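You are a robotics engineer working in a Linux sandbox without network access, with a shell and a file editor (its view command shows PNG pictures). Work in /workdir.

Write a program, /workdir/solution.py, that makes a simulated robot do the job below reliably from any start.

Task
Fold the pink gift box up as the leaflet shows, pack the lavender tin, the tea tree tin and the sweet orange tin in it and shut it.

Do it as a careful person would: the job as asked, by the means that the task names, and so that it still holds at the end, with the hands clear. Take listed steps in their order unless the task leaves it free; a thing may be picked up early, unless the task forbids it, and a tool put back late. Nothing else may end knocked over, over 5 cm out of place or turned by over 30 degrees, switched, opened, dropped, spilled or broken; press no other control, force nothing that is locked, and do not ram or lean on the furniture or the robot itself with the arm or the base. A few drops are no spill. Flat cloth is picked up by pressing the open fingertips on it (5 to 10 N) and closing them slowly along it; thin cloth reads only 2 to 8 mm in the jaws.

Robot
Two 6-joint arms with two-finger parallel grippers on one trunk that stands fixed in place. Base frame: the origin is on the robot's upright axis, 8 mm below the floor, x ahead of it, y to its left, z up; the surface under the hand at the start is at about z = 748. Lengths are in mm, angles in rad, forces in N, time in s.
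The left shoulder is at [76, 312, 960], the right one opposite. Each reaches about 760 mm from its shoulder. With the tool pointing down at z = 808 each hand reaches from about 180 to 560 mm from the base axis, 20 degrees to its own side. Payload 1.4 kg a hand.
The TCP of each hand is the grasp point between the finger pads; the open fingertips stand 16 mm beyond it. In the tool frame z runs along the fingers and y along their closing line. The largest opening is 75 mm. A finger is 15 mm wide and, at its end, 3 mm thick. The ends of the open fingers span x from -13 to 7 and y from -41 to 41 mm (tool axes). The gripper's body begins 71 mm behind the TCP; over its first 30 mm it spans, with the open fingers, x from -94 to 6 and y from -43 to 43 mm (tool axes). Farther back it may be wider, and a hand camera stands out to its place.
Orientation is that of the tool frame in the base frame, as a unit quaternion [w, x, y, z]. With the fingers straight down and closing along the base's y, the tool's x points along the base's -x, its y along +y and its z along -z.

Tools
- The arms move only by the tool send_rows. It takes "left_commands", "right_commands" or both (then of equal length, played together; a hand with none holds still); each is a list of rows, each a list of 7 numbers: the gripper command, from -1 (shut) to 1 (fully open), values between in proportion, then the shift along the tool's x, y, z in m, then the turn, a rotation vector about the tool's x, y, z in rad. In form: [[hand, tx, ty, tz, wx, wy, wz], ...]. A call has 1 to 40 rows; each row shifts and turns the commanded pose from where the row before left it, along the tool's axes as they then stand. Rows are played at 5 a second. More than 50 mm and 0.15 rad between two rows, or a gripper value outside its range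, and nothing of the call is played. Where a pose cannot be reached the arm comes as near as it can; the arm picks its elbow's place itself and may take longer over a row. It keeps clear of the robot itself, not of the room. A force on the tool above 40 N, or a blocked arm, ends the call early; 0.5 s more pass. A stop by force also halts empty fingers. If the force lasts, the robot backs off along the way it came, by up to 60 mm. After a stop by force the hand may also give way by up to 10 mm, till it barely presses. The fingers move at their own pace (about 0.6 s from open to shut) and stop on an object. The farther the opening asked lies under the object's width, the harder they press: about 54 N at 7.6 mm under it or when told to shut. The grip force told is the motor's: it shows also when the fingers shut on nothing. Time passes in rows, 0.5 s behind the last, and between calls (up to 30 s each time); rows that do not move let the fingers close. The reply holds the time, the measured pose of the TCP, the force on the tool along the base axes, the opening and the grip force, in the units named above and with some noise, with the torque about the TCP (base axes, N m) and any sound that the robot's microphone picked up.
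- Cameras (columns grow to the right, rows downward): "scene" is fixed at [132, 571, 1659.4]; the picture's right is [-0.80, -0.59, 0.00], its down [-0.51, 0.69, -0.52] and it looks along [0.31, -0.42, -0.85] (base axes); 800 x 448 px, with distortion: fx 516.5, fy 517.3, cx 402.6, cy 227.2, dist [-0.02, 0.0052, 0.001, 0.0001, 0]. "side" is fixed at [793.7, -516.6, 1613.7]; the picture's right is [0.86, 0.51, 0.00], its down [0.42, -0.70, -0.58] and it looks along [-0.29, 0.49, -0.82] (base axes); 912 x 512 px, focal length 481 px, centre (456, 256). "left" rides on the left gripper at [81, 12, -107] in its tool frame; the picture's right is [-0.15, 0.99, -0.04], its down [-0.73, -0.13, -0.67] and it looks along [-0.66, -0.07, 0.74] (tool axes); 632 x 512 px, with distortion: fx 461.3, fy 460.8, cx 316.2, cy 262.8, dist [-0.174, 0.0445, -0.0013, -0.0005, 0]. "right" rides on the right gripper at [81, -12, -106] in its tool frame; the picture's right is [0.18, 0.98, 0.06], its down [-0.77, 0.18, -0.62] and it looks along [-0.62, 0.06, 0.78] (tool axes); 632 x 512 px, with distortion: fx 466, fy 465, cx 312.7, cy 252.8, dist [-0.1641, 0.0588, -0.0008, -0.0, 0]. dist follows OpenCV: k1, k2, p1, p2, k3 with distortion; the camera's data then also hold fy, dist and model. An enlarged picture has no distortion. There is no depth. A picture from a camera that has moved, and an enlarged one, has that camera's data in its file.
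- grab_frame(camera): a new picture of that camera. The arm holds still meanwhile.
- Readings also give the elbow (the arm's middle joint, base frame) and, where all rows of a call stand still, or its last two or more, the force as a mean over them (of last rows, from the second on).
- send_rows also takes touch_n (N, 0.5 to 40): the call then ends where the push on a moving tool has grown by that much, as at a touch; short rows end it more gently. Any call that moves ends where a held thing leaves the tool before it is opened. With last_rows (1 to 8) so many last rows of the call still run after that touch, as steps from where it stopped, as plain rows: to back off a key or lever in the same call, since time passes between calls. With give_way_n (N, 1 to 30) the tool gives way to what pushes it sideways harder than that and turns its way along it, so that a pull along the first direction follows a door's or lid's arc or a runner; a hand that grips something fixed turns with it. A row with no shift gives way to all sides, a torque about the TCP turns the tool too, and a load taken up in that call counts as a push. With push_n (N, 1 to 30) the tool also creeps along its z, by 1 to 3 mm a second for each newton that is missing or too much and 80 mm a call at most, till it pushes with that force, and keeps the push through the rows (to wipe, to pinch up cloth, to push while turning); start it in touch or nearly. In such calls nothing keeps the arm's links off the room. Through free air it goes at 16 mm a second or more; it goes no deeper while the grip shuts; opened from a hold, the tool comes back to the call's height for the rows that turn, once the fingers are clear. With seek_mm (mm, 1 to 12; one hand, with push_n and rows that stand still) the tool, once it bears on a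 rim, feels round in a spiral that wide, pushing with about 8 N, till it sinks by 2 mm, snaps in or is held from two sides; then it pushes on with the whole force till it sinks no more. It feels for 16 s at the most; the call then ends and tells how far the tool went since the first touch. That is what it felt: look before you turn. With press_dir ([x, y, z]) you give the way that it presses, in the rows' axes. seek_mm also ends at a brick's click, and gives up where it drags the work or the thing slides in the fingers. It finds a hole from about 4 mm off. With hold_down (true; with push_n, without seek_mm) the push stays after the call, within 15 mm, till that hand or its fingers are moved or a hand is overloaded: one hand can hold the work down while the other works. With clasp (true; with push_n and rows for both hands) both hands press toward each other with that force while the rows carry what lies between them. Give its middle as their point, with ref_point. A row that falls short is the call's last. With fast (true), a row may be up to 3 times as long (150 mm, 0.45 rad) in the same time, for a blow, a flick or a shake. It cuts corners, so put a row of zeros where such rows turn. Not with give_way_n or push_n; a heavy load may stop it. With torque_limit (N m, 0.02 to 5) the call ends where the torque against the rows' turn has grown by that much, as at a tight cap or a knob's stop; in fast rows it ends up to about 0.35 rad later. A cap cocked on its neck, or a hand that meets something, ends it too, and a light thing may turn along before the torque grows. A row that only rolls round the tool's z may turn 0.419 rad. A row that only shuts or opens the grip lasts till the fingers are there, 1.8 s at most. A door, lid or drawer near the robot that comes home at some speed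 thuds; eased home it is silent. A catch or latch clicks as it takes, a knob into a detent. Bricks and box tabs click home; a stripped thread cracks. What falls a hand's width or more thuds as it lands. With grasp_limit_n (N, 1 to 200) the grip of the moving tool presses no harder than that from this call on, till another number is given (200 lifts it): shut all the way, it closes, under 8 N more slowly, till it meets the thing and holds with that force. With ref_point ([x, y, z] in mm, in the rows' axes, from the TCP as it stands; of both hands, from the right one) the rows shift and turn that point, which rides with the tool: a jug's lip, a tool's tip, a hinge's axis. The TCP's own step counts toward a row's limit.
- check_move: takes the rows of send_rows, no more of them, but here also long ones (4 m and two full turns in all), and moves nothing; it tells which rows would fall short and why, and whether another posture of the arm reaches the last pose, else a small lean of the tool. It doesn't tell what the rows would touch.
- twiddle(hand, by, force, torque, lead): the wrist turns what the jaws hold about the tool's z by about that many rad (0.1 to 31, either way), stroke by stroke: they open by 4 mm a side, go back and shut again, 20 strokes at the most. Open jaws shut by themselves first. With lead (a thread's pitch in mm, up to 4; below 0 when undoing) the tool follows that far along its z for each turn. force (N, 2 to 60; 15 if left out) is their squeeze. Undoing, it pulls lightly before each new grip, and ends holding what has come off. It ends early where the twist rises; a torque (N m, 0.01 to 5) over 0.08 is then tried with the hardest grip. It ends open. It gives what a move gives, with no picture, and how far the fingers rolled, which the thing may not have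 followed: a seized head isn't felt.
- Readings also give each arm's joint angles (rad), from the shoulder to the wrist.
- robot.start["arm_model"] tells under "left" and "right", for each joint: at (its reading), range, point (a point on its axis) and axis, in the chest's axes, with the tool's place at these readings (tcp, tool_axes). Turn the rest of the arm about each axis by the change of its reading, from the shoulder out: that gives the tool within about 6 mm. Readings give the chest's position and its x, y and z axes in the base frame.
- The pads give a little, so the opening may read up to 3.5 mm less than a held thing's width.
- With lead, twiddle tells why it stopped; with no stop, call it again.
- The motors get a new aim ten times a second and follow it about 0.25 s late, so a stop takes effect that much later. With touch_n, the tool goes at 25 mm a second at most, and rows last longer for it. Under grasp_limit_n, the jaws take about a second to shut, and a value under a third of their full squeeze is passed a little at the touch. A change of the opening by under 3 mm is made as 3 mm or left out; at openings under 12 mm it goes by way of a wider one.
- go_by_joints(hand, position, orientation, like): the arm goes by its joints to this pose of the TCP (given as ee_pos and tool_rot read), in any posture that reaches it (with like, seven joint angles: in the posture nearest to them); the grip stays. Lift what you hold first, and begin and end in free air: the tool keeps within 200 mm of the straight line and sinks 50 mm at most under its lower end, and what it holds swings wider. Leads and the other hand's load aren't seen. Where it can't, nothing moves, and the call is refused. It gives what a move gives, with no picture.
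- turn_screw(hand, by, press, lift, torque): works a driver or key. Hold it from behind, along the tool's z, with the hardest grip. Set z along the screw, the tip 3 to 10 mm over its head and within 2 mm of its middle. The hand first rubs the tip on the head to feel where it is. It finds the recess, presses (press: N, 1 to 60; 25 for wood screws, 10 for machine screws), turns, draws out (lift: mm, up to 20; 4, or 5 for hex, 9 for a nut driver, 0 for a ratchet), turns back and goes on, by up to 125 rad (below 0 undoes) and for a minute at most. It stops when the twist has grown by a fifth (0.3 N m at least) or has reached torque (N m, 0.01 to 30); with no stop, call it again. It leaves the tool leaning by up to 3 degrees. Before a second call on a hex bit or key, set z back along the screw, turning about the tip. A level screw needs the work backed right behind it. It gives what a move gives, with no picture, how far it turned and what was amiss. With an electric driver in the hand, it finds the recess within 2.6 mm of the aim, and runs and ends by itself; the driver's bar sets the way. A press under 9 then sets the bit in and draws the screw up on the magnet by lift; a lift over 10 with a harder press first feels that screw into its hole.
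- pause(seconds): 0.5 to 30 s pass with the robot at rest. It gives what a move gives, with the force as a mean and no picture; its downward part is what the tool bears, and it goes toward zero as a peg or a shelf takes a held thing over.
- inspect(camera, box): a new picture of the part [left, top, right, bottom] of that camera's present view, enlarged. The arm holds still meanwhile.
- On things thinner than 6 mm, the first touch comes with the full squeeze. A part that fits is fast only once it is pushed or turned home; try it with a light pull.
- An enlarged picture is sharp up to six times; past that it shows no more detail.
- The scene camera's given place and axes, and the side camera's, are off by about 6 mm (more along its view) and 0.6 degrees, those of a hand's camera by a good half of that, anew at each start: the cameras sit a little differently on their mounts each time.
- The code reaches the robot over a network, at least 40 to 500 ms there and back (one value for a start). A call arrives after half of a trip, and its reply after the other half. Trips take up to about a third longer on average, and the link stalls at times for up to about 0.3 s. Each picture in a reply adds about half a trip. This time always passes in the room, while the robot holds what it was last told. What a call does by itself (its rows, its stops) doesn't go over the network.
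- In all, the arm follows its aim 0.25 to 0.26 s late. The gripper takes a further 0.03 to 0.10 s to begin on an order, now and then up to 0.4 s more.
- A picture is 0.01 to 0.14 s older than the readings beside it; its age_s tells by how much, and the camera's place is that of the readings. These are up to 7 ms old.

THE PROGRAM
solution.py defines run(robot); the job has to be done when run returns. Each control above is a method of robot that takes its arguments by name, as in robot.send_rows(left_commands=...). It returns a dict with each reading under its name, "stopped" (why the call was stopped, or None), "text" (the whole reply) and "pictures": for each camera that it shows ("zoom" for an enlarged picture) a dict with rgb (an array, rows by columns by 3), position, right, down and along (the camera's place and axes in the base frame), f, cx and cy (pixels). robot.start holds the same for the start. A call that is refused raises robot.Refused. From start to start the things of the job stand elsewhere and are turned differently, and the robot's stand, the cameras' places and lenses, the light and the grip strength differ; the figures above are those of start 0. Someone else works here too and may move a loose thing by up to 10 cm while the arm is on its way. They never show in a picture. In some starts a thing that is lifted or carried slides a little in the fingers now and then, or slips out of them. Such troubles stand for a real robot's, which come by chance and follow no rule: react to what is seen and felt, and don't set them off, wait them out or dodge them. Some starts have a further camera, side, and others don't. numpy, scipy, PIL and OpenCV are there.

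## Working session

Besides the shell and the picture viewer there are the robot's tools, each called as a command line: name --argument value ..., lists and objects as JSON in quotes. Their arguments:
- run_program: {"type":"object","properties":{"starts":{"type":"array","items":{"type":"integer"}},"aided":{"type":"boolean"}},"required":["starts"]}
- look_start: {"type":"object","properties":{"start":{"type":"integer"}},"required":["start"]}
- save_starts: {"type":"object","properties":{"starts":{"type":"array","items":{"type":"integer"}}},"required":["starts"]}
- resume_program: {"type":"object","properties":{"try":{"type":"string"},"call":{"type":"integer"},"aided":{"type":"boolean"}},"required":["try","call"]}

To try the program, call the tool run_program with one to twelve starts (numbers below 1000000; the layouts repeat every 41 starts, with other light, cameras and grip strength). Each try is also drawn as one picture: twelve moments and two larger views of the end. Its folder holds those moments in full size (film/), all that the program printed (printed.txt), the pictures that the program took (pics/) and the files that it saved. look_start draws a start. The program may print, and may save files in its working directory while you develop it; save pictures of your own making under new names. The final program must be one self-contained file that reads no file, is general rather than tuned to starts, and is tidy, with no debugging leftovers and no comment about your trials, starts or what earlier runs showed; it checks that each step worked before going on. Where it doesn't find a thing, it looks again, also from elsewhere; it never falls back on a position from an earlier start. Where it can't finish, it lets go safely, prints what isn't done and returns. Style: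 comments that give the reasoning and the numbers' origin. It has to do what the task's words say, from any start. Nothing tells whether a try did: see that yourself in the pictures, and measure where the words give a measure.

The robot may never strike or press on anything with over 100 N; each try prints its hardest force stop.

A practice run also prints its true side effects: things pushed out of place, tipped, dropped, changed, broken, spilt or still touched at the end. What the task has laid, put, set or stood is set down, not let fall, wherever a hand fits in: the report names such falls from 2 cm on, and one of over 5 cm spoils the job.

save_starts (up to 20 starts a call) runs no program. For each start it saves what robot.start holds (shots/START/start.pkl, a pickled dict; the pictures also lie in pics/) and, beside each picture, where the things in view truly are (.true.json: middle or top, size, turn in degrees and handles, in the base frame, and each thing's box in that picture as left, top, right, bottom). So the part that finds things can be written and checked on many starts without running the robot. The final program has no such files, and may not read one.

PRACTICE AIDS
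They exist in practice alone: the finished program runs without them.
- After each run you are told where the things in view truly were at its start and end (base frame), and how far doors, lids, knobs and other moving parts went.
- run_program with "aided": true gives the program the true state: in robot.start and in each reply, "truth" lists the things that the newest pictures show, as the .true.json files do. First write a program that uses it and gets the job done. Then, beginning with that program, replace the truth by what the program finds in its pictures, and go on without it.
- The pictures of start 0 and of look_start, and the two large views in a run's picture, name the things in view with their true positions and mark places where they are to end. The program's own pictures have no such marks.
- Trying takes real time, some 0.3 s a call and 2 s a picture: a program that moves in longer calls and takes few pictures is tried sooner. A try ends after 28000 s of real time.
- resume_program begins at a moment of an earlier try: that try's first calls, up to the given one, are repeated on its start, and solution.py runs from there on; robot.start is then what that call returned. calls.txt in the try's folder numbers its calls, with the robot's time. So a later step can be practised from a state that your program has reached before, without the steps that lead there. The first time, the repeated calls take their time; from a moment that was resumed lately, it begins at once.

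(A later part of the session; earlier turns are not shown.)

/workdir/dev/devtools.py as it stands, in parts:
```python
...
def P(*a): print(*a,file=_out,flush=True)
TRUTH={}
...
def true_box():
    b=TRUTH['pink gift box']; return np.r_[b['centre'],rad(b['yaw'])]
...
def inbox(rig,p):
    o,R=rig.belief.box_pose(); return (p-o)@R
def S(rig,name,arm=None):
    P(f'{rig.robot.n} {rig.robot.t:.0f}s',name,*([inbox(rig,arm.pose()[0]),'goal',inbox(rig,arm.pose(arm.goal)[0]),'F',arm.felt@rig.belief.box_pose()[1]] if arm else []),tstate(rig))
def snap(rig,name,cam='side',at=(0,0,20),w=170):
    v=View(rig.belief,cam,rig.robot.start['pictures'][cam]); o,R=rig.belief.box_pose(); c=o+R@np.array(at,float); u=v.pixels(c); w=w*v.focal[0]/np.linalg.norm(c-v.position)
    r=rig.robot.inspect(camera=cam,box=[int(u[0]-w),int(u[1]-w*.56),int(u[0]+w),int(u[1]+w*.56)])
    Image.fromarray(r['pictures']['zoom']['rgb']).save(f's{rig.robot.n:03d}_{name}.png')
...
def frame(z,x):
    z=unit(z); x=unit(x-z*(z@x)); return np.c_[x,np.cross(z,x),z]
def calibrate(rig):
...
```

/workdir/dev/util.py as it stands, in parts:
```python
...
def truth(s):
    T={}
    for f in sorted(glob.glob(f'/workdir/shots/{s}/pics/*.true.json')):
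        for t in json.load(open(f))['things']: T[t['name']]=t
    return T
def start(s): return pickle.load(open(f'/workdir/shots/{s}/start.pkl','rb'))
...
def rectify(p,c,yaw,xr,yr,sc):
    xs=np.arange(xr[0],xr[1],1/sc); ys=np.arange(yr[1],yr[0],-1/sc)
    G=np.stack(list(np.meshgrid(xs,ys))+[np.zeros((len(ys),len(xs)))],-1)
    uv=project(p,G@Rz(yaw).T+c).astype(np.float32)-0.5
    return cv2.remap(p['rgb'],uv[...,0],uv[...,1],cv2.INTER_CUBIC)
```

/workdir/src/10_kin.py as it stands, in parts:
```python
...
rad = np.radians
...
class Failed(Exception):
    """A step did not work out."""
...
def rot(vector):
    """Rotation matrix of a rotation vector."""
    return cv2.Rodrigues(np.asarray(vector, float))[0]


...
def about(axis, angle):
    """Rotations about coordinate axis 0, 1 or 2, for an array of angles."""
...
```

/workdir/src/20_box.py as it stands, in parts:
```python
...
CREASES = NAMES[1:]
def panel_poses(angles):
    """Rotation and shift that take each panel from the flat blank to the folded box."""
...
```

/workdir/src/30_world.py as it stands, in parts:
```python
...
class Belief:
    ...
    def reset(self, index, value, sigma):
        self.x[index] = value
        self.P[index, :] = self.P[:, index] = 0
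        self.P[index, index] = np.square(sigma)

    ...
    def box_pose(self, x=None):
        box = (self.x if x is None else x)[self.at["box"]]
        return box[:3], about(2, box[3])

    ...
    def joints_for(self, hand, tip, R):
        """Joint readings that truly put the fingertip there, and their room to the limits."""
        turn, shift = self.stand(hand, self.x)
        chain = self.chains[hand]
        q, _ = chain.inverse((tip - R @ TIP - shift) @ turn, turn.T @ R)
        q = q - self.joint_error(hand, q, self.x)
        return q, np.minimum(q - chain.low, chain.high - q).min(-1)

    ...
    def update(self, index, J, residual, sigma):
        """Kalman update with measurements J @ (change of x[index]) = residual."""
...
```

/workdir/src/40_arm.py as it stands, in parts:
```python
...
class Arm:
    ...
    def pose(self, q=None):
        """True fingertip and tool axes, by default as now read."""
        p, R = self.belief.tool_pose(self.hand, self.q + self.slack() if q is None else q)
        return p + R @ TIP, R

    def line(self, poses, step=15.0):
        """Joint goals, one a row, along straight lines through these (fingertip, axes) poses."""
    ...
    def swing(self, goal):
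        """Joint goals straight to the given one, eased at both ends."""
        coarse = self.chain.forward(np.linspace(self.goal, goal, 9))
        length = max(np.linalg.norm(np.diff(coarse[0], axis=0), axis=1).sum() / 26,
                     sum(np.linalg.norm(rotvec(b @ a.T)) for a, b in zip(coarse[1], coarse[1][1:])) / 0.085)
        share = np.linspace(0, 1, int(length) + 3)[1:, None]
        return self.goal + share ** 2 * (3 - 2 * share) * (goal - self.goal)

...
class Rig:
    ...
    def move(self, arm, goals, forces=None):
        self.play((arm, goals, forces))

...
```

```bash
cd /workdir && cat src/35_edges.py src/40_arm.py src/50_plan.py
```

```text
def edge_geometry(belief, x):
    """Cut-edge points in the base frame, with their outward normals and their panels' normals."""
    origin, turn = belief.box_pose(x)
    poses = panel_poses(belief.angles(x))
    R = (turn @ np.array([poses[name][0] for name in NAMES]))[EDGE_OWNERS]
    t = (np.array([poses[name][1] for name in NAMES]) @ turn.T + origin)[EDGE_OWNERS]
    return (np.einsum("nij,nj->ni", R, EDGE_POINTS) + t,
            np.einsum("nij,nj->ni", R, EDGE_NORMALS), R[:, :, 2])


def best_match(A, offsets, tries, rng):
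    """Pick for each edge point one of its candidate offsets so that all agree with A @ z.

    z has a unit normal prior. The search anneals from several draws of that prior and returns
    the chosen offsets with their weights (near 1: agrees, near 0: hidden or mismatched).
    """
    U, S, _ = np.linalg.svd(A, full_matrices=False)
    A = (U * S)[:, S > 0.3]
    rows, best = np.arange(len(A)), None
    reach = np.linalg.norm(A, axis=1)
    for attempt in range(tries):
        z = rng.normal(size=A.shape[1]) * (attempt > 0)
        for share in np.r_[np.geomspace(0.8, 0.02, 11), 0, 0]:
            scale = 0.7 + share * reach
            chosen = offsets[rows, np.abs(offsets - (A @ z)[:, None]).argmin(1)]
            weight = 1 / (1 + ((chosen - A @ z) / (2 * scale)) ** 2) ** 2
            weighted = A * (weight / scale ** 2)[:, None]
            z = np.linalg.solve(weighted.T @ A + np.eye(len(z)), weighted.T @ chosen)
        score = weight.sum() - z @ z / 2
        if best is None or score > best[0]:
            best = score, chosen, weight
    return best[1:]


def fit_box(view):
    """Update the belief so that the box's cut edges lie on the picture's; returns the match."""
    belief = view.belief
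    belief.reset(belief.at["shake"], 0, [0.4] * 3 + [0.0012] * 3)
    index = np.r_[view.index, belief.at["box"], belief.at["creases"]]
    index = index[np.diag(belief.P)[index] > 1e-12]
    values, vectors = np.linalg.eigh(belief.P[np.ix_(index, index)])
    root = vectors * np.sqrt(np.maximum(values, 0))
    smooth = cv2.GaussianBlur(view.rgb.astype(np.float32), (0, 0), 0.8)
    pink = pinkness(smooth)
    dark = cv2.dilate(cv2.erode((smooth.mean(2) < 55).astype(np.uint8), np.ones((11, 11))),
                      np.ones((19, 19))).astype(np.float32)
    rng = np.random.default_rng(0)
    x = belief.x.copy()
    for stage in range(3):
        points, normals, faces = edge_geometry(belief, x)
        points = points + SKIN * faces
        pose = view.pose(x)
        pixels = view.pixels(points, pose)
        tangent = unit(view.pixels(points + np.cross(normals, faces), pose) - pixels)
        across = np.stack([-tangent[:, 1], tangent[:, 0]], axis=1)
        across *= np.sign(np.sum(across * (view.pixels(points + normals, pose) - pixels), 1))[:, None]
        use = view.inside(pixels, -30 if stage == 0 else 3)
        if use.sum() < 10:
            return 0, 0

        def offset(x):
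            points, _, faces = edge_geometry(belief, x)
            return np.sum((view.pixels(points + SKIN * faces, view.pose(x)) - pixels) * across, 1)[use]

        J = belief.jacobian(offset, x, index)
        reach = int(min(70, 5 + 3 * np.linalg.norm(J @ root, axis=1).max()) if stage == 0 else 12 / stage)
        steps = np.arange(-reach - 4, reach + 4.1, 0.5)
        grid = pixels[use, None] + across[use, None] * steps[:, None]
        profile = cv2.GaussianBlur(sample(pink, grid), (13, 1), 2.2)
        score = np.zeros_like(profile)
        score[:, 3:-3] = profile[:, :-6] - profile[:, 6:]
        left, middle, right = score[:, :-2], score[:, 1:-1], score[:, 2:]
        peak = (middle > left) & (middle >= right) & (middle > 0.06) & (view.inside(grid) & (sample(dark, grid) < 0.5))[:, 1:-1]
        place = steps[1:-1] + 0.25 * (right - left) / np.maximum(2 * middle - left - right, 1e-6)
        order = np.argsort(-middle * peak, axis=1)[:, :4]
        offsets = np.take_along_axis(np.where(peak, place, 1e3), order, 1) + (J @ (x - belief.x)[index])[:, None]
        chosen, weight = best_match(J @ root, offsets, 12 if stage == 0 else 1, rng)
        before = belief.x, belief.P
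        belief.update(index, J, chosen, 1.0 / np.sqrt(weight + 1e-12))
        x = belief.x
        if stage < 2 or weight.sum() < 25:
            belief.x, belief.P = before
    view.matched = pixels[use], weight
    return int(weight.sum()), int(use.sum())


# ---------------------------------------------------------------------------
# Moving the arms
# ---------------------------------------------------------------------------

STIFFNESS = np.array([80, 80, 80, 10, 10, 10]) * 1e3    # N mm per rad, from pressing on the table
STICTION = np.array([4, 14, 9, 8, 9, 7]) * 1e-3         # rad that each joint trails its command
FULL_OPENING = 75.0


def quaternion(R):
    vector = rotvec(R)
    angle = np.linalg.norm(vector)
    return [float(v) for v in np.r_[np.cos(angle / 2), np.sin(angle / 2) * unit(vector)]]


class Arm:
    """One arm: its readings, the pose last commanded, and paths turned into rows."""

    def __init__(self, belief, hand, start):
        self.belief, self.hand, self.chain = belief, hand, belief.chains[hand]
        self.read(start)
        self.command = self.q.copy()        # joints of the commanded pose
        self.goal = self.q.copy()           # joints that this command is meant to give
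        self.heading = np.zeros(6)          # which way each joint last moved, -1 to 1
        self.bias = np.zeros(6)             # steady part of reading less command
        self.force = np.zeros(3)            # what the fingertip is told to press with
        self.grip = FULL_OPENING
        picture = start["pictures"][hand]
        p, R = self.chain.forward(self.q)
        axes = np.array([picture[key] for key in ("right", "down", "along")]).T
        self.mount = R.T @ (picture["position"] - p), R.T @ axes

    def read(self, reply):
        q = self.chain.from_reading(reply[self.hand + "_joint angles"])
        # The angles are rounded to 1 mrad, the position more finely: let it correct them.
        J = self.chain.tip_jacobian(q)
        miss = reply[self.hand + "_ee_pos"] - self.chain.forward(q)[0]
        self.q = q + J @ np.linalg.solve(J.T @ J + 1e4 * np.eye(3), miss)
        self.opening = reply[self.hand + "_opening"]
        self.felt = np.array(reply[self.hand + "_force"])

    def slack(self):
        """The first joint's gear has 0.15 degrees of play either way."""
        return self.heading * [-0.0026, 0, 0, 0, 0, 0]

    def pose(self, q=None):
        """True fingertip and tool axes, by default as now read."""
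        p, R = self.belief.tool_pose(self.hand, self.q + self.slack() if q is None else q)
        return p + R @ TIP, R

    def line(self, poses, step=15.0):
        """Joint goals, one a row, along straight lines through these (fingertip, axes) poses."""
        tips, axes = [], []
        tip, R = self.pose(self.goal)
        for next_tip, next_R in poses:
            turn = rotvec(next_R @ R.T)
            count = int(np.ceil(max(np.linalg.norm(next_tip - tip), 170 * np.linalg.norm(turn), 0.1) / step))
            for share in np.arange(1, count + 1) / count:
                tips.append(tip + share * (next_tip - tip))
                axes.append(rot(share * turn) @ R)
            tip, R = next_tip, next_R
        goals, room = self.belief.joints_for(self.hand, np.array(tips), np.array(axes))
        if room.min() < -0.02:
            raise Failed(f"the {self.hand} hand cannot reach along its way")
        return goals

    def swing(self, goal):
        """Joint goals straight to the given one, eased at both ends."""
        coarse = self.chain.forward(np.linspace(self.goal, goal, 9))
        length = max(np.linalg.norm(np.diff(coarse[0], axis=0), axis=1).sum() / 26,
                     sum(np.linalg.norm(rotvec(b @ a.T)) for a, b in zip(coarse[1], coarse[1][1:])) / 0.085)
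        share = np.linspace(0, 1, int(length) + 3)[1:, None]
        return self.goal + share ** 2 * (3 - 2 * share) * (goal - self.goal)

    def rows(self, goals, forces):
        """Rows that lead the soft joints to the goals, ahead by their friction and load."""
        rows = []
        for goal, force in zip(goals, forces):
            self.heading = np.clip(self.heading + (goal - self.goal) / 0.003, -1, 1)
            self.goal, self.force = goal, force
            command = goal + STICTION * self.heading - self.bias
            if force.any():
                command = command + self.chain.tip_jacobian(goal) @ force / STIFFNESS
            rows += self.rows_to(np.clip(command, self.chain.low + 0.03, self.chain.high - 0.03))
        return rows

    def rows_to(self, command):
        (p, next_p), (R, next_R) = self.chain.forward(np.array([self.command, command]))
        shift, turn = R.T @ (next_p - p), rotvec(R.T @ next_R)
        if np.linalg.norm(shift) > 48 or np.linalg.norm(turn) > 0.145:      # a row's limits
            return self.rows_to((self.command + command) / 2) + self.rows_to(command)
        self.command = command
        return [[2 * self.grip / FULL_OPENING - 1, *map(float, shift / 1000), *map(float, turn)]]


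class Rig:
    """Both arms and the cameras, with the belief that they feed."""

    def __init__(self, robot):
        self.robot = robot
        self.belief = Belief(robot.start)
        self.arms = {hand: Arm(self.belief, hand, robot.start) for hand in HANDS}
        self.left, self.right = self.arms["left"], self.arms["right"]
        self.heard = ""

    def take(self, reply):
        for arm in self.arms.values():
            arm.read(reply)
        self.heard += reply["text"]

    def play(self, *moves):
        """Run (arm, joint goals, fingertip forces) for one arm, or for both at once."""
        count = max(len(goals) for _, goals, _ in moves)
        for first in range(0, count, 32):       # leaves room for rows that have to be halved
            before = {arm: dict(vars(arm)) for arm, _, _ in moves}
            rows = {}
            for arm, goals, forces in moves:
                forces = np.broadcast_to(arm.force if forces is None else forces, (len(goals), 3))
                part = np.minimum(np.arange(first, min(first + 32, count)), len(goals) - 1)
                rows[arm.hand + "_commands"] = arm.rows(np.asarray(goals)[part], forces[part])
            longest = max(map(len, rows.values()))
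            for own in rows.values():
                own += [own[-1][:1] + [0.0] * 6] * (longest - len(own))
            # A row that falls short would shift all later ones, so none may.
            verdict = self.robot.check_move(**rows)["text"] if longest <= 40 else "too long: would fall short"
            if "would fall short" in verdict:
                for arm, state in before.items():
                    vars(arm).update(state)
                raise Failed(verdict)
            reply = self.robot.send_rows(**rows)
            self.take(reply)
            if reply["stopped"] or "out of reach" in reply["text"]:
                for arm in before:
                    arm.command, arm.goal, arm.force = arm.q.copy(), arm.q.copy(), np.zeros(3)
                raise Failed(reply["stopped"] or "an arm fell short")

    def anchor(self, arm):
        """Rows are relative, so tell the robot outright which pose they are to count from."""
        p, R = arm.chain.forward(arm.q)
        arm.command, arm.goal, arm.force = arm.q.copy(), arm.q.copy(), np.zeros(3)
        self.take(self.robot.go_by_joints(hand=arm.hand, position=[float(v) for v in p],
                                          orientation=quaternion(R)))

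    def move(self, arm, goals, forces=None):
        self.play((arm, goals, forces))

    def view(self, camera):
        picture = self.robot.grab_frame(camera=camera)["pictures"][camera]
        return View(self.belief, camera, picture, self.arms.get(camera))


# ---------------------------------------------------------------------------
# Choosing how to hold a hand
# ---------------------------------------------------------------------------

# Balls (x, y, z, radius) that cover the arm, fitted to where check_move reports a meeting.
TOOL_BALLS = np.array(
    [[-8, 0, -18, 14], [-12, 0, -45, 20], [-50, 0, -55, 18], [-44, 0, -110, 32], [-44, 0, -143, 28],
     [-44, 0, -169, 35], [86, 0, -112, 24], [45, 0, -114, 10]]
    + [[x, y, -80, 14] for x in (-6, -44, -84) for y in (-32, 32)], float)
WRIST_BALLS = np.array([[-64, 0, 0, 37], [-45, 0, -41, 24], [0, 0, -72, 48]], float)
FOREARM = np.linspace(0.2, 1, 5)[:, None]
RADII = np.r_[TOOL_BALLS[:, 3], WRIST_BALLS[:, 3], 35, 30, 32, 38, 45]
SHELF_FRONT, SHELF_LOW, SHELF_HIGH = 162, 777, 858      # the robot's own base plate


def balls(chain, q):
    """Middles of the balls at joint angles q."""
    p, R = chain.forward(q)
    links = chain.links(q)
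    wrist = about(2, q[..., 0]) @ about(1, q[..., 1:4].sum(-1))
    return np.concatenate([p[..., None, :] + TOOL_BALLS[:, :3] @ R.swapaxes(-1, -2),
                           links[..., 3:, :] + WRIST_BALLS[:, :3] @ wrist.swapaxes(-1, -2),
                           links[..., 2:3, :] * (1 - FOREARM) + links[..., 1:2, :] * FOREARM], axis=-2)


def arm_gap(first, second):
    """Least distance between two arms' balls."""
    square = ((first ** 2).sum(-1)[..., None] + (second ** 2).sum(-1)[..., None, :]
              - 2 * first @ second.swapaxes(-1, -2))
    return (np.sqrt(np.maximum(square, 0)) - RADII[:, None] - RADII).min((-1, -2))


def shelf_gap(centres):
    height = np.maximum(np.maximum(centres[..., 2] - SHELF_HIGH, SHELF_LOW - centres[..., 2]), 0)
    return (np.hypot(np.maximum(centres[..., 0] - SHELF_FRONT, 0), height) - RADII).min(-1)


def orientations(directions=130, rolls=24):
    """Tool axes spread evenly over all ways of pointing downward."""
    number = np.arange(directions)[:, None]
    tilt, heading = np.arccos(1 - number / directions), number * np.pi * (3 - 5 ** 0.5)
    roll = np.arange(rolls) * 2 * np.pi / rolls
    return (about(2, heading) @ about(1, np.pi - tilt) @ about(2, roll + heading)).reshape(-1, 3, 3)


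ORIENTATIONS = orientations()
```

```bash
cd /workdir && cat dev/mk.sh dev/log.sh dev/devtools.py dev/e5.py dev/e6.py dev/show.py
```

```text
#!/bin/bash
# dev/mk.sh EXPERIMENT : builds solution.py = src + devtools + experiment
cd /workdir; cat src/*.py dev/devtools.py dev/$1.py > solution.py; python3 -m py_compile solution.py
#!/bin/bash
cut -c1-${1:-230} $(ls -d /workdir/runs/* | tail -1)/log.txt


# ---- dev only ----
import pickle, time, traceback
from PIL import Image
np.set_printoptions(precision=1,suppress=True,linewidth=220)
_out=open('log.txt','w')
def P(*a): print(*a,file=_out,flush=True)
TRUTH={}
SHORT={'right side':'side+','left side':'side-','right front ear':'front ear+','left front ear':'front ear-','right back ear':'back ear+','left back ear':'back ear-','front wall':'front','wall top':'top','inner wall':'inner','back wall':'back','lid':'lid','lid flap':'flap','right lid wing':'wing+','left lid wing':'wing-'}
class Spy:
    def __init__(s,robot):
        s._r=robot; s.start=robot.start; s.Refused=robot.Refused; s.n=0; s.t=0; s.fresh=set(); s.note(robot.start)
    def note(s,r):
        s.fresh=set()
        for t in r.get('truth',[]):
            k=SHORT.get(t['name'][14:],t['name']); TRUTH[k]=t; s.fresh.add(k)
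        s.t=r.get('time_s',s.t)
    def __getattr__(s,k):
        def f(**kw):
            s.n+=1; r=getattr(s._r,k)(**kw); s.note(r)
            if k in('send_rows','go_by_joints','pause'):
                ex=[l for l in r['text'].split('\n') if not l.startswith(('left_','right_','chest','time','right joints','left joints','stops so far'))]
                if ex: P('   !!',s.n,ex)
            return r
        return f
def true_box():
    b=TRUTH['pink gift box']; return np.r_[b['centre'],rad(b['yaw'])]
def tstate(rig):
    if 'pink gift box' not in TRUTH: return ''
    b=TRUTH['pink gift box']; fr=rig.robot.fresh
    return f"box{[int(v) for v in b['centre']]} {b['yaw']:.0f} t{b.get('tilt')}{'' if 'pink gift box' in fr else '?'} "+' '.join(f"{k.replace('front ear','fe').replace('back ear','be')}={TRUTH[k]['now']:.0f}{'' if k in fr else '?'}" for k in CREASES if k in TRUTH and abs(TRUTH[k]['now'])>.6)
def inbox(rig,p):
    o,R=rig.belief.box_pose(); return (p-o)@R
def S(rig,name,arm=None):
    P(f'{rig.robot.n} {rig.robot.t:.0f}s',name,*([inbox(rig,arm.pose()[0]),'goal',inbox(rig,arm.pose(arm.goal)[0]),'F',arm.felt@rig.belief.box_pose()[1]] if arm else []),tstate(rig))
def snap(rig,name,cam='side',at=(0,0,20),w=170):
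    v=View(rig.belief,cam,rig.robot.start['pictures'][cam]); o,R=rig.belief.box_pose(); c=o+R@np.array(at,float); u=v.pixels(c); w=w*v.focal[0]/np.linalg.norm(c-v.position)
    r=rig.robot.inspect(camera=cam,box=[int(u[0]-w),int(u[1]-w*.56),int(u[0]+w),int(u[1]+w*.56)])
    Image.fromarray(r['pictures']['zoom']['rgb']).save(f's{rig.robot.n:03d}_{name}.png')
def draw(view,name):
    I=view.rgb.copy()
    for u,w in zip(*getattr(view,'matched',([],[]))): cv2.circle(I,(int(u[0]),int(u[1])),1,(0,255,0) if w>.4 else (0,0,255),-1)
    Image.fromarray(I).save(name+'.png')
def frame(z,x):
    z=unit(z); x=unit(x-z*(z@x)); return np.c_[x,np.cross(z,x),z]
def calibrate(rig):
    b=rig.belief; tb=true_box(); b.reset(b.at['box'],tb,[.4,.4,.4,.006])
    home={}; rig.anchor(rig.left); rig.anchor(rig.right)
    for arm,sg in((rig.left,1),(rig.right,-1)):
        home[arm]=b.joints_for(arm.hand,np.array([300,sg*400,tb[2]+170]),frame(-Z,-X))[0]
    rig.home=home
    rig.move(rig.left,rig.left.swing(home[rig.left]))
    for arm in(rig.right,rig.left):
        o,R=b.box_pose()
        for at,tilt,roll,h in(((0,60),.35,0,170),((0,0),.5,1.2,110),((0,0),.5,-1.2,110)):
            c=o+R@np.r_[at,0]; u=unit((c-arm.chain.base)*[1,1,0])
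            for extra in np.arange(0,.8,.1):
                Rm=frame(-Z*np.cos(tilt+extra)+u*np.sin(tilt+extra),-u)@about(2,roll); d=Rm@[-.5,0,.86]
                q,room=b.joints_for(arm.hand,c+d*h/d[2],Rm)
                if room>.1: break
            else: continue
            
            try: rig.move(arm,arm.swing(q))
            except Failed as e: P(e); continue
            v=rig.view(arm.hand); t0=time.time()
            P(arm.hand,calibrate_mount(v),fit_box(v),round(time.time()-t0,2),'miss',arm.pose()[0]-arm.pose(arm.goal)[0],(arm.q-arm.goal)*1000)
        P(np.degrees(b.x[b.at[arm.hand,'joints']]),b.x[b.at[arm.hand,'stand']]*[1,1,1,57,57,57],b.x[b.at[arm.hand,'camera']][:3])
        arm.grip=0; rig.move(arm,arm.swing(home[arm]))
def run(robot):
    rig=Rig(Spy(robot))
    try: experiment(rig)
    except Exception: P(traceback.format_exc())
def tipsnap(rig,arm,name,w=60):
    pos,ax=arm.mount; pic=rig.robot.start['pictures'][arm.hand]; c=(TIP-pos)@ax; u=c[:2]/c[2]*pic['f']+[pic['cx'],pic['cy']]
    r=rig.robot.inspect(camera=arm.hand,box=[int(u[0]-w),int(u[1]-w*.8),int(u[0]+w),int(u[1]+w*.8)])
    Image.fromarray(r['pictures']['zoom']['rgb']).save(f't{rig.robot.n:03d}_{name}.png')
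def experiment(rig):
    calibrate(rig); b=rig.belief; L,R=rig.left,rig.right; o,B=b.box_pose()
    W=lambda p:b.box_pose()[0]+b.box_pose()[1]@np.array(p,float)
    def to(arm,p,Rm):
        q,room=b.joints_for(arm.hand,p,Rm)
        if room<0: raise Failed('room')
        rig.move(arm,arm.swing(q),0*Z)
    RL=B@frame([-.2,.7,-.7],X)
    to(L,W([0,-45,60]),RL)
    for z in (12,1): rig.move(L,L.line([(W([0,-45,z]),RL)]))
    rig.move(L,[L.goal]*2,-20*Z); S(rig,'L press',L)
    u=Y
    for name,x,edge,r,lean,pitch,push,follow in (('back ear-',-124,114,56,10,25,4,0),('back ear-',-124,114,56,10,8,4,0),('back ear-',-124,114,56,10,20,4,.7),('lid',-40,262.7,180,10,25,4,0)):
        if TRUTH.get(name,{'now':0})['now']>10: continue
        P('TRIAL',name,lean,pitch,push,follow); down=3
        R0=frame(-Z*np.cos(rad(lean))-u*np.sin(rad(lean)),X)@about(1,-rad(pitch)); Rm=B@R0
        V=lambda p:W(p+x*X+2*Z*np.sin(rad(pitch)))
        try:
            to(R,V(u*(edge+9)+50*Z),Rm)
            rig.move(R,R.line([(V(u*(edge+9)+8*Z),Rm)]))
            rig.move(R,R.line([(V(u*(edge+9)),Rm)],3),-down*Z); S(rig,'down',R)
            rig.move(R,R.line([(V(u*edge),Rm)],3),-1*Z-B@u*push); S(rig,'in',R); tipsnap(rig,R,'in',100)
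            for a in (0,4,8,12,16,20,25,30,35,40,50,60):
                d=u*np.cos(rad(a))+Z*np.sin(rad(a))
                rig.move(R,R.line([(V(u*edge+r*(d-u)),B@rot(X*rad(a*follow))@R0)],3),-B@d*push+min(a/15,1)*Z); S(rig,f'a{a}',R)
                if TRUTH[name]['now']<a*.2-1.5: break
        except Failed as e: P(e)
        rig.move(R,[R.goal]*2,0*Z); p,Rm=R.pose(R.goal)
        rig.move(R,R.line([(p+B@u*20+30*Z,B@R0)]),0*Z); S(rig,'off')
    for t in(3,30,30): rig.robot.pause(seconds=t); S(rig,'wait')
def experiment(rig):
    calibrate(rig); b=rig.belief; L,R=rig.left,rig.right; o,B=b.box_pose()
    W=lambda p:b.box_pose()[0]+b.box_pose()[1]@np.array(p,float)
    def to(arm,p,Rm):
        q,room=b.joints_for(arm.hand,p,Rm)
        if room<0: raise Failed('room')
        rig.move(arm,arm.swing(q),0*Z)
    RR=B@frame([-.3,-.6,-.75],X)
    to(R,W([0,40,60]),RR)
    for z in (12,3): rig.move(R,R.line([(W([0,40,z]),RR)]))
    rig.move(R,[R.goal]*2,-22*Z); S(rig,'R press',R)
    u=-Y; edge=163; r=85; name='front'
    for x,lean,push,follow in ((0,10,8,.9),(0,10,10,.6),(0,20,8,.9),(0,10,6.5,.9)):
        P('TRIAL',lean,push,follow); down=3
        R0=frame(-Z*np.cos(rad(lean))-u*np.sin(rad(lean)),X); Rm=B@R0
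        V=lambda p:W(p+x*X)
        try:
            to(L,V(u*(edge+9)+50*Z),Rm)
            rig.move(L,L.line([(V(u*(edge+9)+8*Z),Rm)]))
            rig.move(L,L.line([(V(u*(edge+9)),Rm)],3),-down*Z); S(rig,'down',L)
            rig.move(L,L.line([(V(u*edge),Rm)],3),-2*Z-B@u*5); S(rig,'in',L)
            p0=inbox(rig,L.pose()[0])
            rig.move(L,L.line([(W(p0),Rm)],1),-2*Z-B@u*push); S(rig,'in',L); P(np.degrees(rotvec(B.T@L.pose()[1]@R0.T)))
            for a in (0,4,8,12,16,20,25,30,35,40,45,50,55,60,70):
                d=u*np.cos(rad(a))+Z*np.sin(rad(a)); n=Z*np.cos(rad(a))-u*np.sin(rad(a))
                rig.move(L,L.line([(W(p0+r*(d-u)),B@rot(-X*rad(min(a*follow,30)))@R0)],3),B@(-d*push+min(a/20,2)*n)); S(rig,f'a{a}',L)
                if TRUTH[name]['now']<a*.1-.5: break
                if a in(0,12,25,35): tipsnap(rig,L,f'a{a}',50)
        except Failed as e: P(e)
        rig.move(L,[L.goal]*2,0*Z); p,Rm=L.pose(L.goal)
        rig.move(L,L.line([(p+B@u*30+30*Z,B@R0)]),0*Z); S(rig,'off')
        if TRUTH['front']['now']+TRUTH['top']['now']+TRUTH['inner']['now']>6: return
    Rm=B@frame(-Z,X); rig.move(L,L.line([(W([0,-150,10]),Rm),(W([0,-150,1]),Rm)])); rig.move(L,[L.goal]*2,-8*Z)
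    for f in (2,4,6,8,10): rig.move(L,[L.goal]*2,-8*Z+B@Y*f); S(rig,f'drag{f}',L)
import sys,glob
from PIL import Image,ImageDraw
# show.py PATTERN [cols] [width] [rundir] : contact sheet -> pics/w.png
d=sys.argv[4] if len(sys.argv)>4 else sorted(glob.glob('/workdir/runs/*'))[-1]
fs=[f for p in sys.argv[1].split(',') for f in sorted(glob.glob(d+'/'+p))];c=int(sys.argv[2]) if len(sys.argv)>2 else 3;w=int(sys.argv[3]) if len(sys.argv)>3 else 500
ims=[Image.open(f).convert('RGB') for f in fs];ims=[i.resize((w,int(w*i.height/i.width)),Image.LANCZOS) for i in ims];h=max(i.height for i in ims)
W=Image.new('RGB',(c*w,h*((len(ims)+c-1)//c)))
for k,(f,i) in enumerate(zip(fs,ims)):
    ImageDraw.Draw(i).text((4,2),f.split('/')[-1],fill=(255,255,0));W.paste(i,(k%c*w,k//c*h))
W.save('/workdir/pics/w.png')
```

View /workdir/start0/pics/000_side.png

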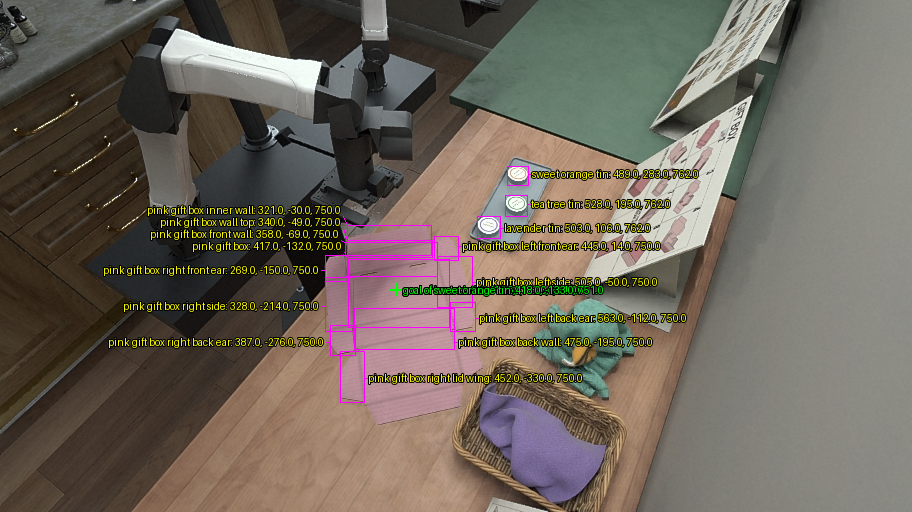

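```bash
cd /workdir && ls shots/8 shots/8/pics runs/029_start8 && python3 -c "
import json
d=json.load(open('shots/8/pics/000_scene.true.json'))
for t in (d if isinstance(d,list) else d.get('things',d)): print(json.dumps(t)[:330])
"; cat runs/029_start8/printed.txt | head -30
```

```text
runs/029_start8:
calls.txt
film
film.png
log.txt
pics
printed.txt
solution.py
t047_a0.png
t054_a12.png
t077_a0.png
t084_a12.png
t091_a25.png
t110_a0.png
t117_a12.png
t138_a0.png
t145_a12.png
t152_a25.png
t157_a35.png

shots/8:
pics
start.pkl

shots/8/pics:
000_left.json
000_left.png
000_left.true.json
000_right.json
000_right.png
000_right.true.json
000_scene.json
000_scene.png
000_scene.true.json
000_side.json
000_side.png
000_side.true.json
{"name": "pink gift box", "centre": [405.0, -35.0, 744.0], "size": [193.0, 123.0, 3.0], "yaw": 163.0, "tilt": 0, "foot_top_z": [742.0, 745.0], "box": [348, 247, 453, 316]}
{"name": "lavender tin", "centre": [367.0, 343.0, 756.0], "size": [50.0, 50.0, 17.0], "yaw": 120.0, "tilt": 0, "foot_top_z": [747.0, 764.0], "box": [423, 170, 442, 185]}
{"name": "pink gift box inside", "top": [405.0, -37.0, 745.0], "size": [166.0, 86.0], "yaw": 163.0}
{"name": "tea tree tin", "centre": [438.0, 311.0, 756.0], "size": [50.0, 50.0, 17.0], "yaw": 38.0, "tilt": 0, "foot_top_z": [747.0, 764.0], "box": [446, 181, 465, 198]}
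{"name": "sweet orange tin", "centre": [294.0, 413.0, 756.0], "size": [50.0, 50.0, 17.0], "yaw": -165.0, "tilt": 0, "foot_top_z": [747.0, 764.0], "box": [405, 153, 423, 167]}
{"name": "pink gift box right side", "centre": [290.0, 0.0, 744.0], "moves": "turns", "axis": [0.3, 0.96, 0.0], "pivot": [313.0, -7.0, 744.0], "now": 0.0, "shut_open": [90.0, 0.0], "box": [332, 240, 381, 278]}
{"name": "pink gift box right front ear", "centre": [316.0, 84.0, 744.0], "handles": [[327.0, 104.0, 744.0]], "moves": "turns", "axis": [0.96, -0.3, 0.0], "pivot": [307.0, 56.0, 744.0], "now": -0.0, "shut_open": [90.0, 0.0], "box": [366, 229, 396, 247]}
{"name": "pink gift box right back ear", "centre": [265.0, -81.0, 744.0], "handles": [[263.0, -102.0, 744.0]], "moves": "turns", "axis": [-0.96, 0.3, 0.0], "pivot": [272.0, -55.0, 744.0], "now": 0.0, "shut_open": [90.0, 0.0], "box": [320, 269, 347, 292]}
{"name": "tin tray", "centre": [385.0, 348.0, 748.0], "size": [110.0, 280.0, 11.0], "yaw": -132.0, "tilt": 0, "foot_top_z": [742.0, 753.0], "box": [397, 150, 486, 215]}
{"name": "pink gift box front wall", "centre": [431.0, 47.0, 744.0], "moves": "turns", "axis": [0.96, -0.3, 0.0], "pivot": [423.0, 23.0, 744.0], "now": -0.0, "shut_open": [90.0, 0.0], "box": [383, 236, 465, 282]}
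{"name": "pink gift box wall top", "centre": [439.0, 73.0, 744.0], "moves": "turns", "axis": [0.96, -0.3, 0.0], "pivot": [438.0, 69.0, 744.0], "now": -0.0, "shut_open": [90.0, 0.0], "box": [396, 235, 465, 268]}
{"name": "pink gift box back wall", "centre": [380.0, -117.0, 744.0], "moves": "turns", "axis": [-0.96, 0.3, 0.0], "pivot": [387.0, -94.0, 744.0], "now": -0.0, "shut_open": [90.0, 0.0], "box": [333, 278, 421, 332]}
{"name": "pink gift box inner wall", "centre": [447.0, 98.0, 744.0], "handles": [[451.0, 113.0, 744.0]], "moves": "turns", "axis": [0.96, -0.3, 0.0], "pivot": [440.0, 76.0, 744.0], "now": -0.0, "shut_open": [90.0, 0.0], "box": [397, 225, 474, 266]}
{"name": "pink gift box right lid wing", "centre": [251.0, -164.0, 744.0], "handles": [[233.0, -171.0, 744.0]], "moves": "turns", "axis": [0.3, 0.96, 0.0], "pivot": [268.0, -167.0, 744.0], "now": 0.0, "shut_open": [90.0, 0.0], "box": [291, 292, 333, 323]}
{"name": "pink gift box lid", "centre": [356.0, -194.0, 744.0], "moves": "turns", "axis": [-0.96, 0.3, 0.0], "pivot": [373.0, -140.0, 744.0], "now": -0.0, "shut_open": [90.0, 0.0], "box": [297, 292, 405, 369]}
{"name": "pink gift box left side", "centre": [520.0, -71.0, 744.0], "moves": "turns", "axis": [-0.3, -0.96, 0.0], "pivot": [497.0, -64.0, 744.0], "now": 0.0, "shut_open": [90.0, 0.0], "box": [422, 282, 472, 326]}
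```

```bash
cd /workdir
cat dev/util.py dev/mosaic.py; ls pics
```

```text
import json,glob,pickle,numpy as np,cv2
from PIL import Image
def load_pic(path):
    d=json.load(open(path.replace('.png','.json')))
    d['rgb']=np.array(Image.open(path).convert('RGB'))
    return d
def project(p,X):
    X=np.asarray(X,float)
    R=np.array([p['right'],p['down'],p['along']],float)
    c=(X-np.array(p['position']))@R.T
    x=c[...,0]/c[...,2]; y=c[...,1]/c[...,2]
    if 'dist' in p:
        k1,k2,p1,p2,k3=p['dist']; r2=x*x+y*y; g=1+k1*r2+k2*r2*r2+k3*r2**3
        x,y=x*g+2*p1*x*y+p2*(r2+2*x*x), y*g+p1*(r2+2*y*y)+2*p2*x*y
    return np.stack([p['f']*x+p['cx'],p.get('fy',p['f'])*y+p['cy']],-1)
def truth(s):
    T={}
    for f in sorted(glob.glob(f'/workdir/shots/{s}/pics/*.true.json')):
        for t in json.load(open(f))['things']: T[t['name']]=t
    return T
def start(s): return pickle.load(open(f'/workdir/shots/{s}/start.pkl','rb'))
def Rz(a): return np.array([[np.cos(a),-np.sin(a),0],[np.sin(a),np.cos(a),0],[0,0,1]])
def rectify(p,c,yaw,xr,yr,sc):
    xs=np.arange(xr[0],xr[1],1/sc); ys=np.arange(yr[1],yr[0],-1/sc)
    G=np.stack(list(np.meshgrid(xs,ys))+[np.zeros((len(ys),len(xs)))],-1)
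    uv=project(p,G@Rz(yaw).T+c).astype(np.float32)-0.5
    return cv2.remap(p['rgb'],uv[...,0],uv[...,1],cv2.INTER_CUBIC)
import sys; sys.path.insert(0,'/workdir/dev')
from util import *
sc=3
xr=(-165,165); yr=(-185,280)
acc=0;w=0
for f in sorted(glob.glob('runs/003_start0/pics/*zoom.png')):
    p=load_pic(f)
    im=rectify(p,np.array([417,-132,751.]),np.radians(-137),xr,yr,sc).astype(float)
    q=dict(p); q['rgb']=np.full_like(p['rgb'],255)
    m=rectify(q,np.array([417,-132,751.]),np.radians(-137),xr,yr,sc)[...,0]>250
    m=cv2.erode(m.astype(np.uint8),np.ones((5,5)))[...,None]
    acc=acc+im*m; w=w+m
im=(acc/np.maximum(w,1)).astype(np.uint8)
np.save('pics/mosaic.npy',im)
for x in range(-160,161,20):
    u=int((x-xr[0])*sc); cv2.putText(im,str(x),(u-12,12),0,0.4,(255,255,255))
    for y in range(-180,281,20):
        v=int((yr[1]-y)*sc); cv2.circle(im,(u,v),1,(0,0,255),-1)
        if x==0: cv2.putText(im,str(y),(0,v+4),0,0.4,(255,255,255))
Image.fromarray(im).save('pics/mosaic.png')
f0.png
f0_0.png
f0_1.png
f1.png
f11_0.png
f11_1.png
f2.png
f3.png
f8_0.png
f8_1.png
fit0.pkl
fit11.pkl
fit8.pkl
m0.png
m1.png
mosaic.npy
mosaic.png
w.png
```

```bash
cd /workdir && cat > dev/tops.py <<'E'
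import sys; sys.path.insert(0,'/workdir/dev')
from util import *
ims=[]
for s in range(20):
    st=start(s); T=truth(s); b=T['pink gift box']
    cam='side' if 'side' in st['pictures'] else 'scene'
    im=rectify(st['pictures'][cam],np.array([0,0,b['centre'][2]]),-np.pi/2,(-500,700),(50,900),0.33).copy()
    for x in (200,400,600): cv2.line(im,(0,int((900-x)*.33)),(400,int((900-x)*.33)),(255,255,0),1)
    for y in (300,-300): cv2.circle(im,(int((500-y)*.33),int(840*.33)),int(490*.33),(0,255,255),1)
    cv2.putText(im,f'{s} {cam}',(3,14),0,.5,(255,255,255),2); ims.append(im)
Image.fromarray(np.vstack([np.hstack(ims[i:i+4]) for i in range(0,20,4)])).save('pics/w.png')
E
python3 dev/tops.py
```

```text
(no output)
```

View /workdir/pics/w.png

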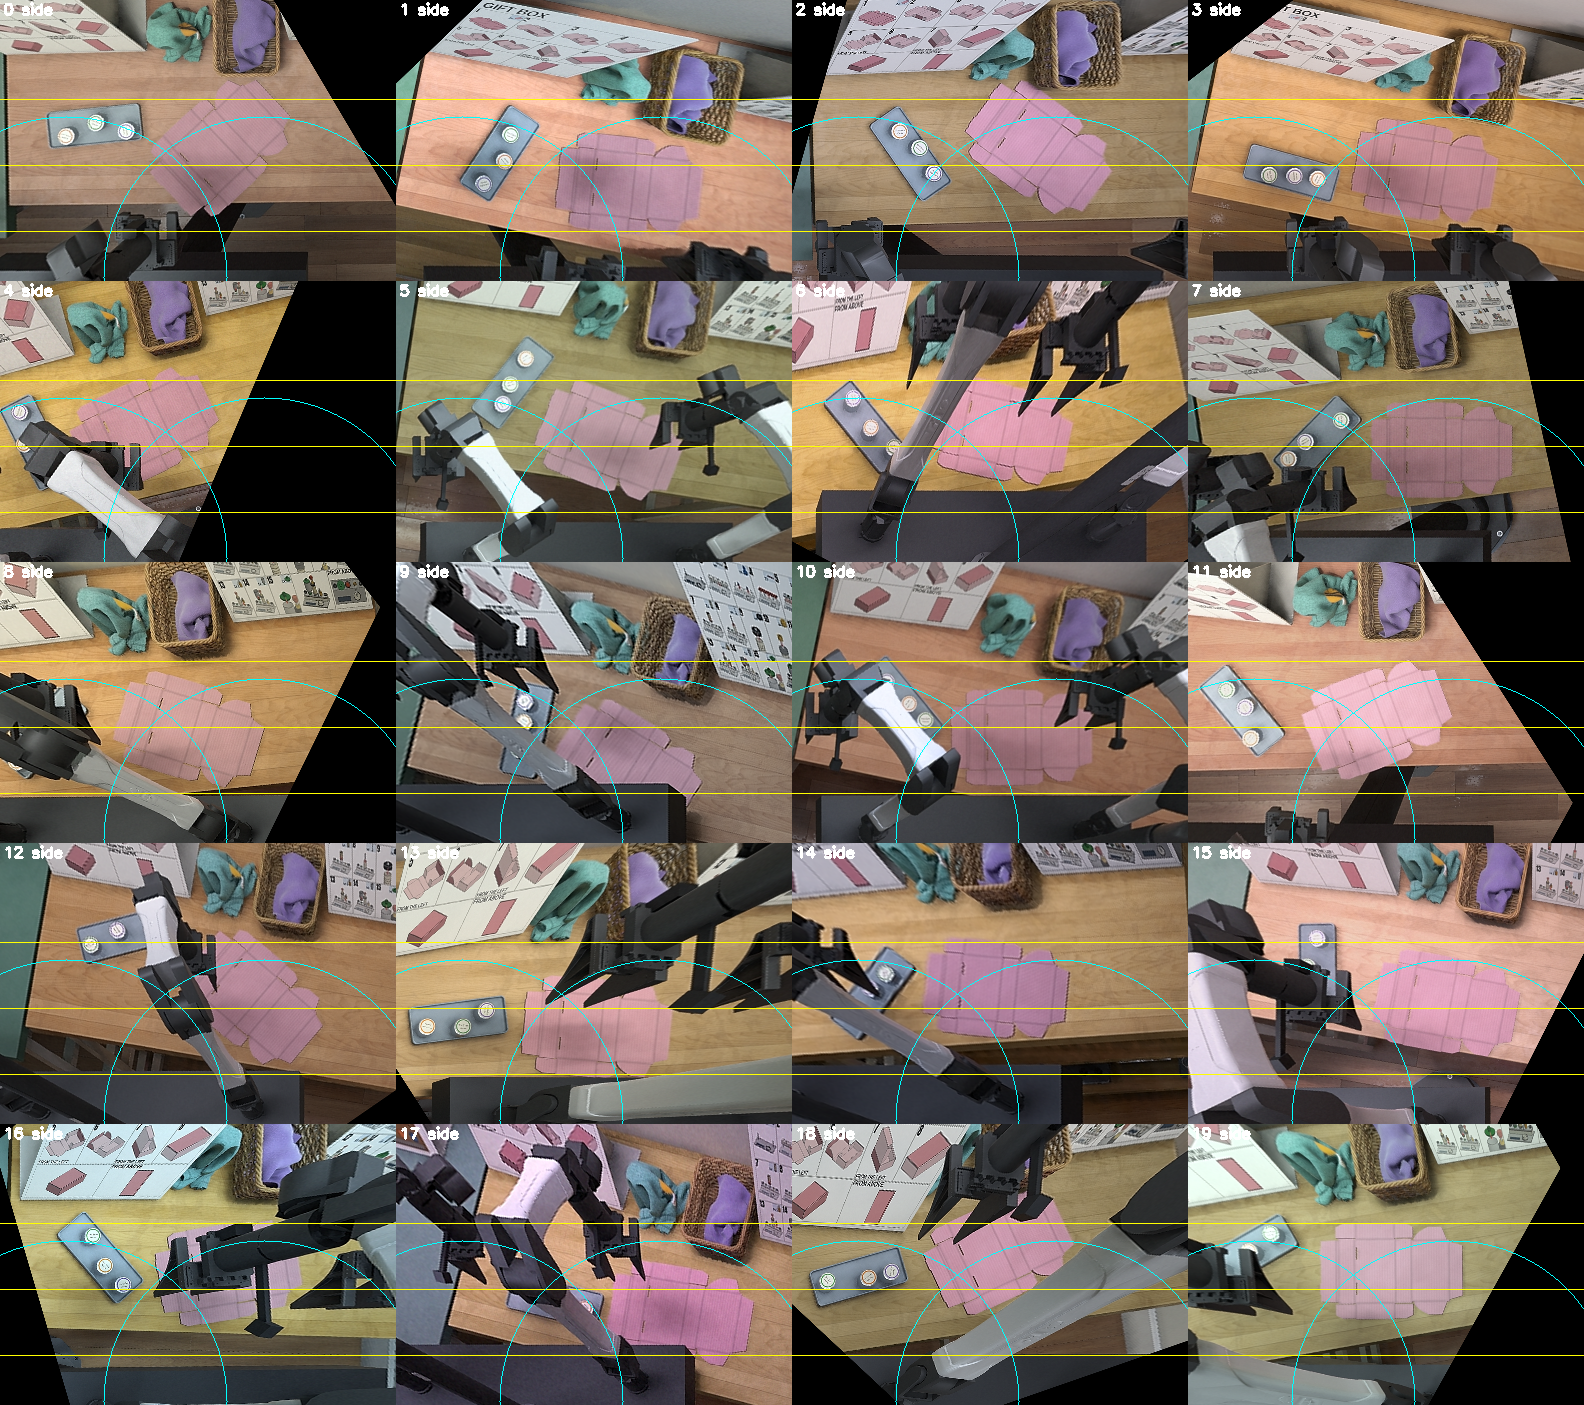

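```bash
cd /workdir
cat >> dev/devtools.py <<'E'
def helpers(rig):
    b=rig.belief
    W=lambda p:b.box_pose()[0]+b.box_pose()[1]@np.array(p,float)
    def to(arm,p,Rm):
        q,room=b.joints_for(arm.hand,W(p),b.box_pose()[1]@Rm)
        if room<0: raise Failed(f'room {q}')
        rig.move(arm,arm.swing(q),0*Z)
    def go(arm,poses,F=0*Z,step=15):
        B=b.box_pose()[1]; rig.move(arm,arm.line([(W(p),B@Rm) for p,Rm in poses],step),B@np.array(F,float))
    def press(arm,F,n=2): rig.move(arm,[arm.goal]*n,b.box_pose()[1]@np.array(F,float))
    return W,to,go,press
def tangles(): return {k:rad(TRUTH[k]['now']) for k in CREASES if k in TRUTH}
def ppoint(name,p,**over):
    a=tangles(); a.update(over.get('a',{})); R,t=panel_poses(a)[name]; return R@np.array(p,float)+t,R
def sync(rig):
    b=rig.belief; tb=true_box(); tb[2]=b.x[b.at['box']][2]; b.reset(b.at['box'],tb,[.4,.4,.4,.006])
E
cat > dev/e7.py <<'E'
def experiment(rig):
    calibrate(rig); b=rig.belief; L,R=rig.left,rig.right; W,to,go,press=helpers(rig)
    RL=frame([-.2,.7,-.7],X)
    to(L,[20,-45,60],RL)
    for z in (12,1): go(L,[([20,-45,z],RL)])
    press(L,-20*Z); S(rig,'L press',L); sync(rig)
    u=Y
    lean=lambda a,pitch=0: frame(-Z*np.cos(rad(a))-u*np.sin(rad(a)),X)@about(1,-rad(pitch))
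    for name,x,edge,r,pitch,push,follow,end in (('back ear-',-118,114,56,15,4,.8,60),('back ear+',118,114,56,0,4,1,45),('lid',0,262.7,175,0,5,1,45)):
        P('TRIAL',name,pitch,push,follow); R0=lean(10,pitch)
        V=lambda p:p+x*X+2*Z*np.sin(rad(pitch))
        try:
            to(R,V(u*(edge+9)+70*Z),R0)
            go(R,[(V(u*(edge+9)+8*Z),R0)])
            go(R,[(V(u*(edge+9)),R0)],-3*Z,3); S(rig,'down',R)
            go(R,[(V(u*edge),R0)],-1*Z-u*push,3); S(rig,'in',R)
            for a in range(0,end+1,5):
                d=u*np.cos(rad(a))+Z*np.sin(rad(a))
                go(R,[(V(u*edge+r*(d-u)),rot(X*rad(min(a*follow,35)))@R0)],-d*push+min(a/15,1)*Z,3)
                if a%10==0: S(rig,f'a{a}',R)
                if TRUTH[name]['now']<a*.4-3.5: break
        except Failed as e: P(e)
        press(R,0*Z); p=inbox(rig,R.pose(R.goal)[0])
        go(R,[(p+u*30+20*Z,R0)]); S(rig,'off')
        if TRUTH[name]['now']<6: continue
        pan='flap' if name=='lid' else name
        try:
            e,_=ppoint(pan,[x,edge,0]); R1=lean(45,pitch); dz=lean(45)[:,2]; under=min(12,(e[2]-4)/.7)
            go(R,[(e+dz*under+u*20+5*Z,R1)]); go(R,[(e+dz*under+u*5,R1)],step=4); S(rig,'under',R)
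            pv=np.array([x,edge-r,0]); a0=np.degrees(np.arctan2(e[2],e[1]-pv[1]))
            for a in np.arange(a0+10,135 if name!='lid' else 100,10):
                d=u*np.cos(rad(a))+Z*np.sin(rad(a)); n=np.cross(X,d); l=np.interp(a,[30,90],[45,10])
                go(R,[(pv+r*d+lean(l)[:,2]*np.interp(a,[20,60],[12,18])-n*5,lean(l,pitch))],n*1,6); S(rig,f'p{a:.0f}',R)
        except Failed as e: P(e)
        snap(rig,'pushed'); p=inbox(rig,R.pose(R.goal)[0]); go(R,[(p+u*50+10*Z,R0),(p+u*50+60*Z,R0)]); S(rig,'off')
    for t in(30,30): rig.robot.pause(seconds=t); S(rig,'wait')
E
dev/mk.sh e7
```

```text
(no output)
```

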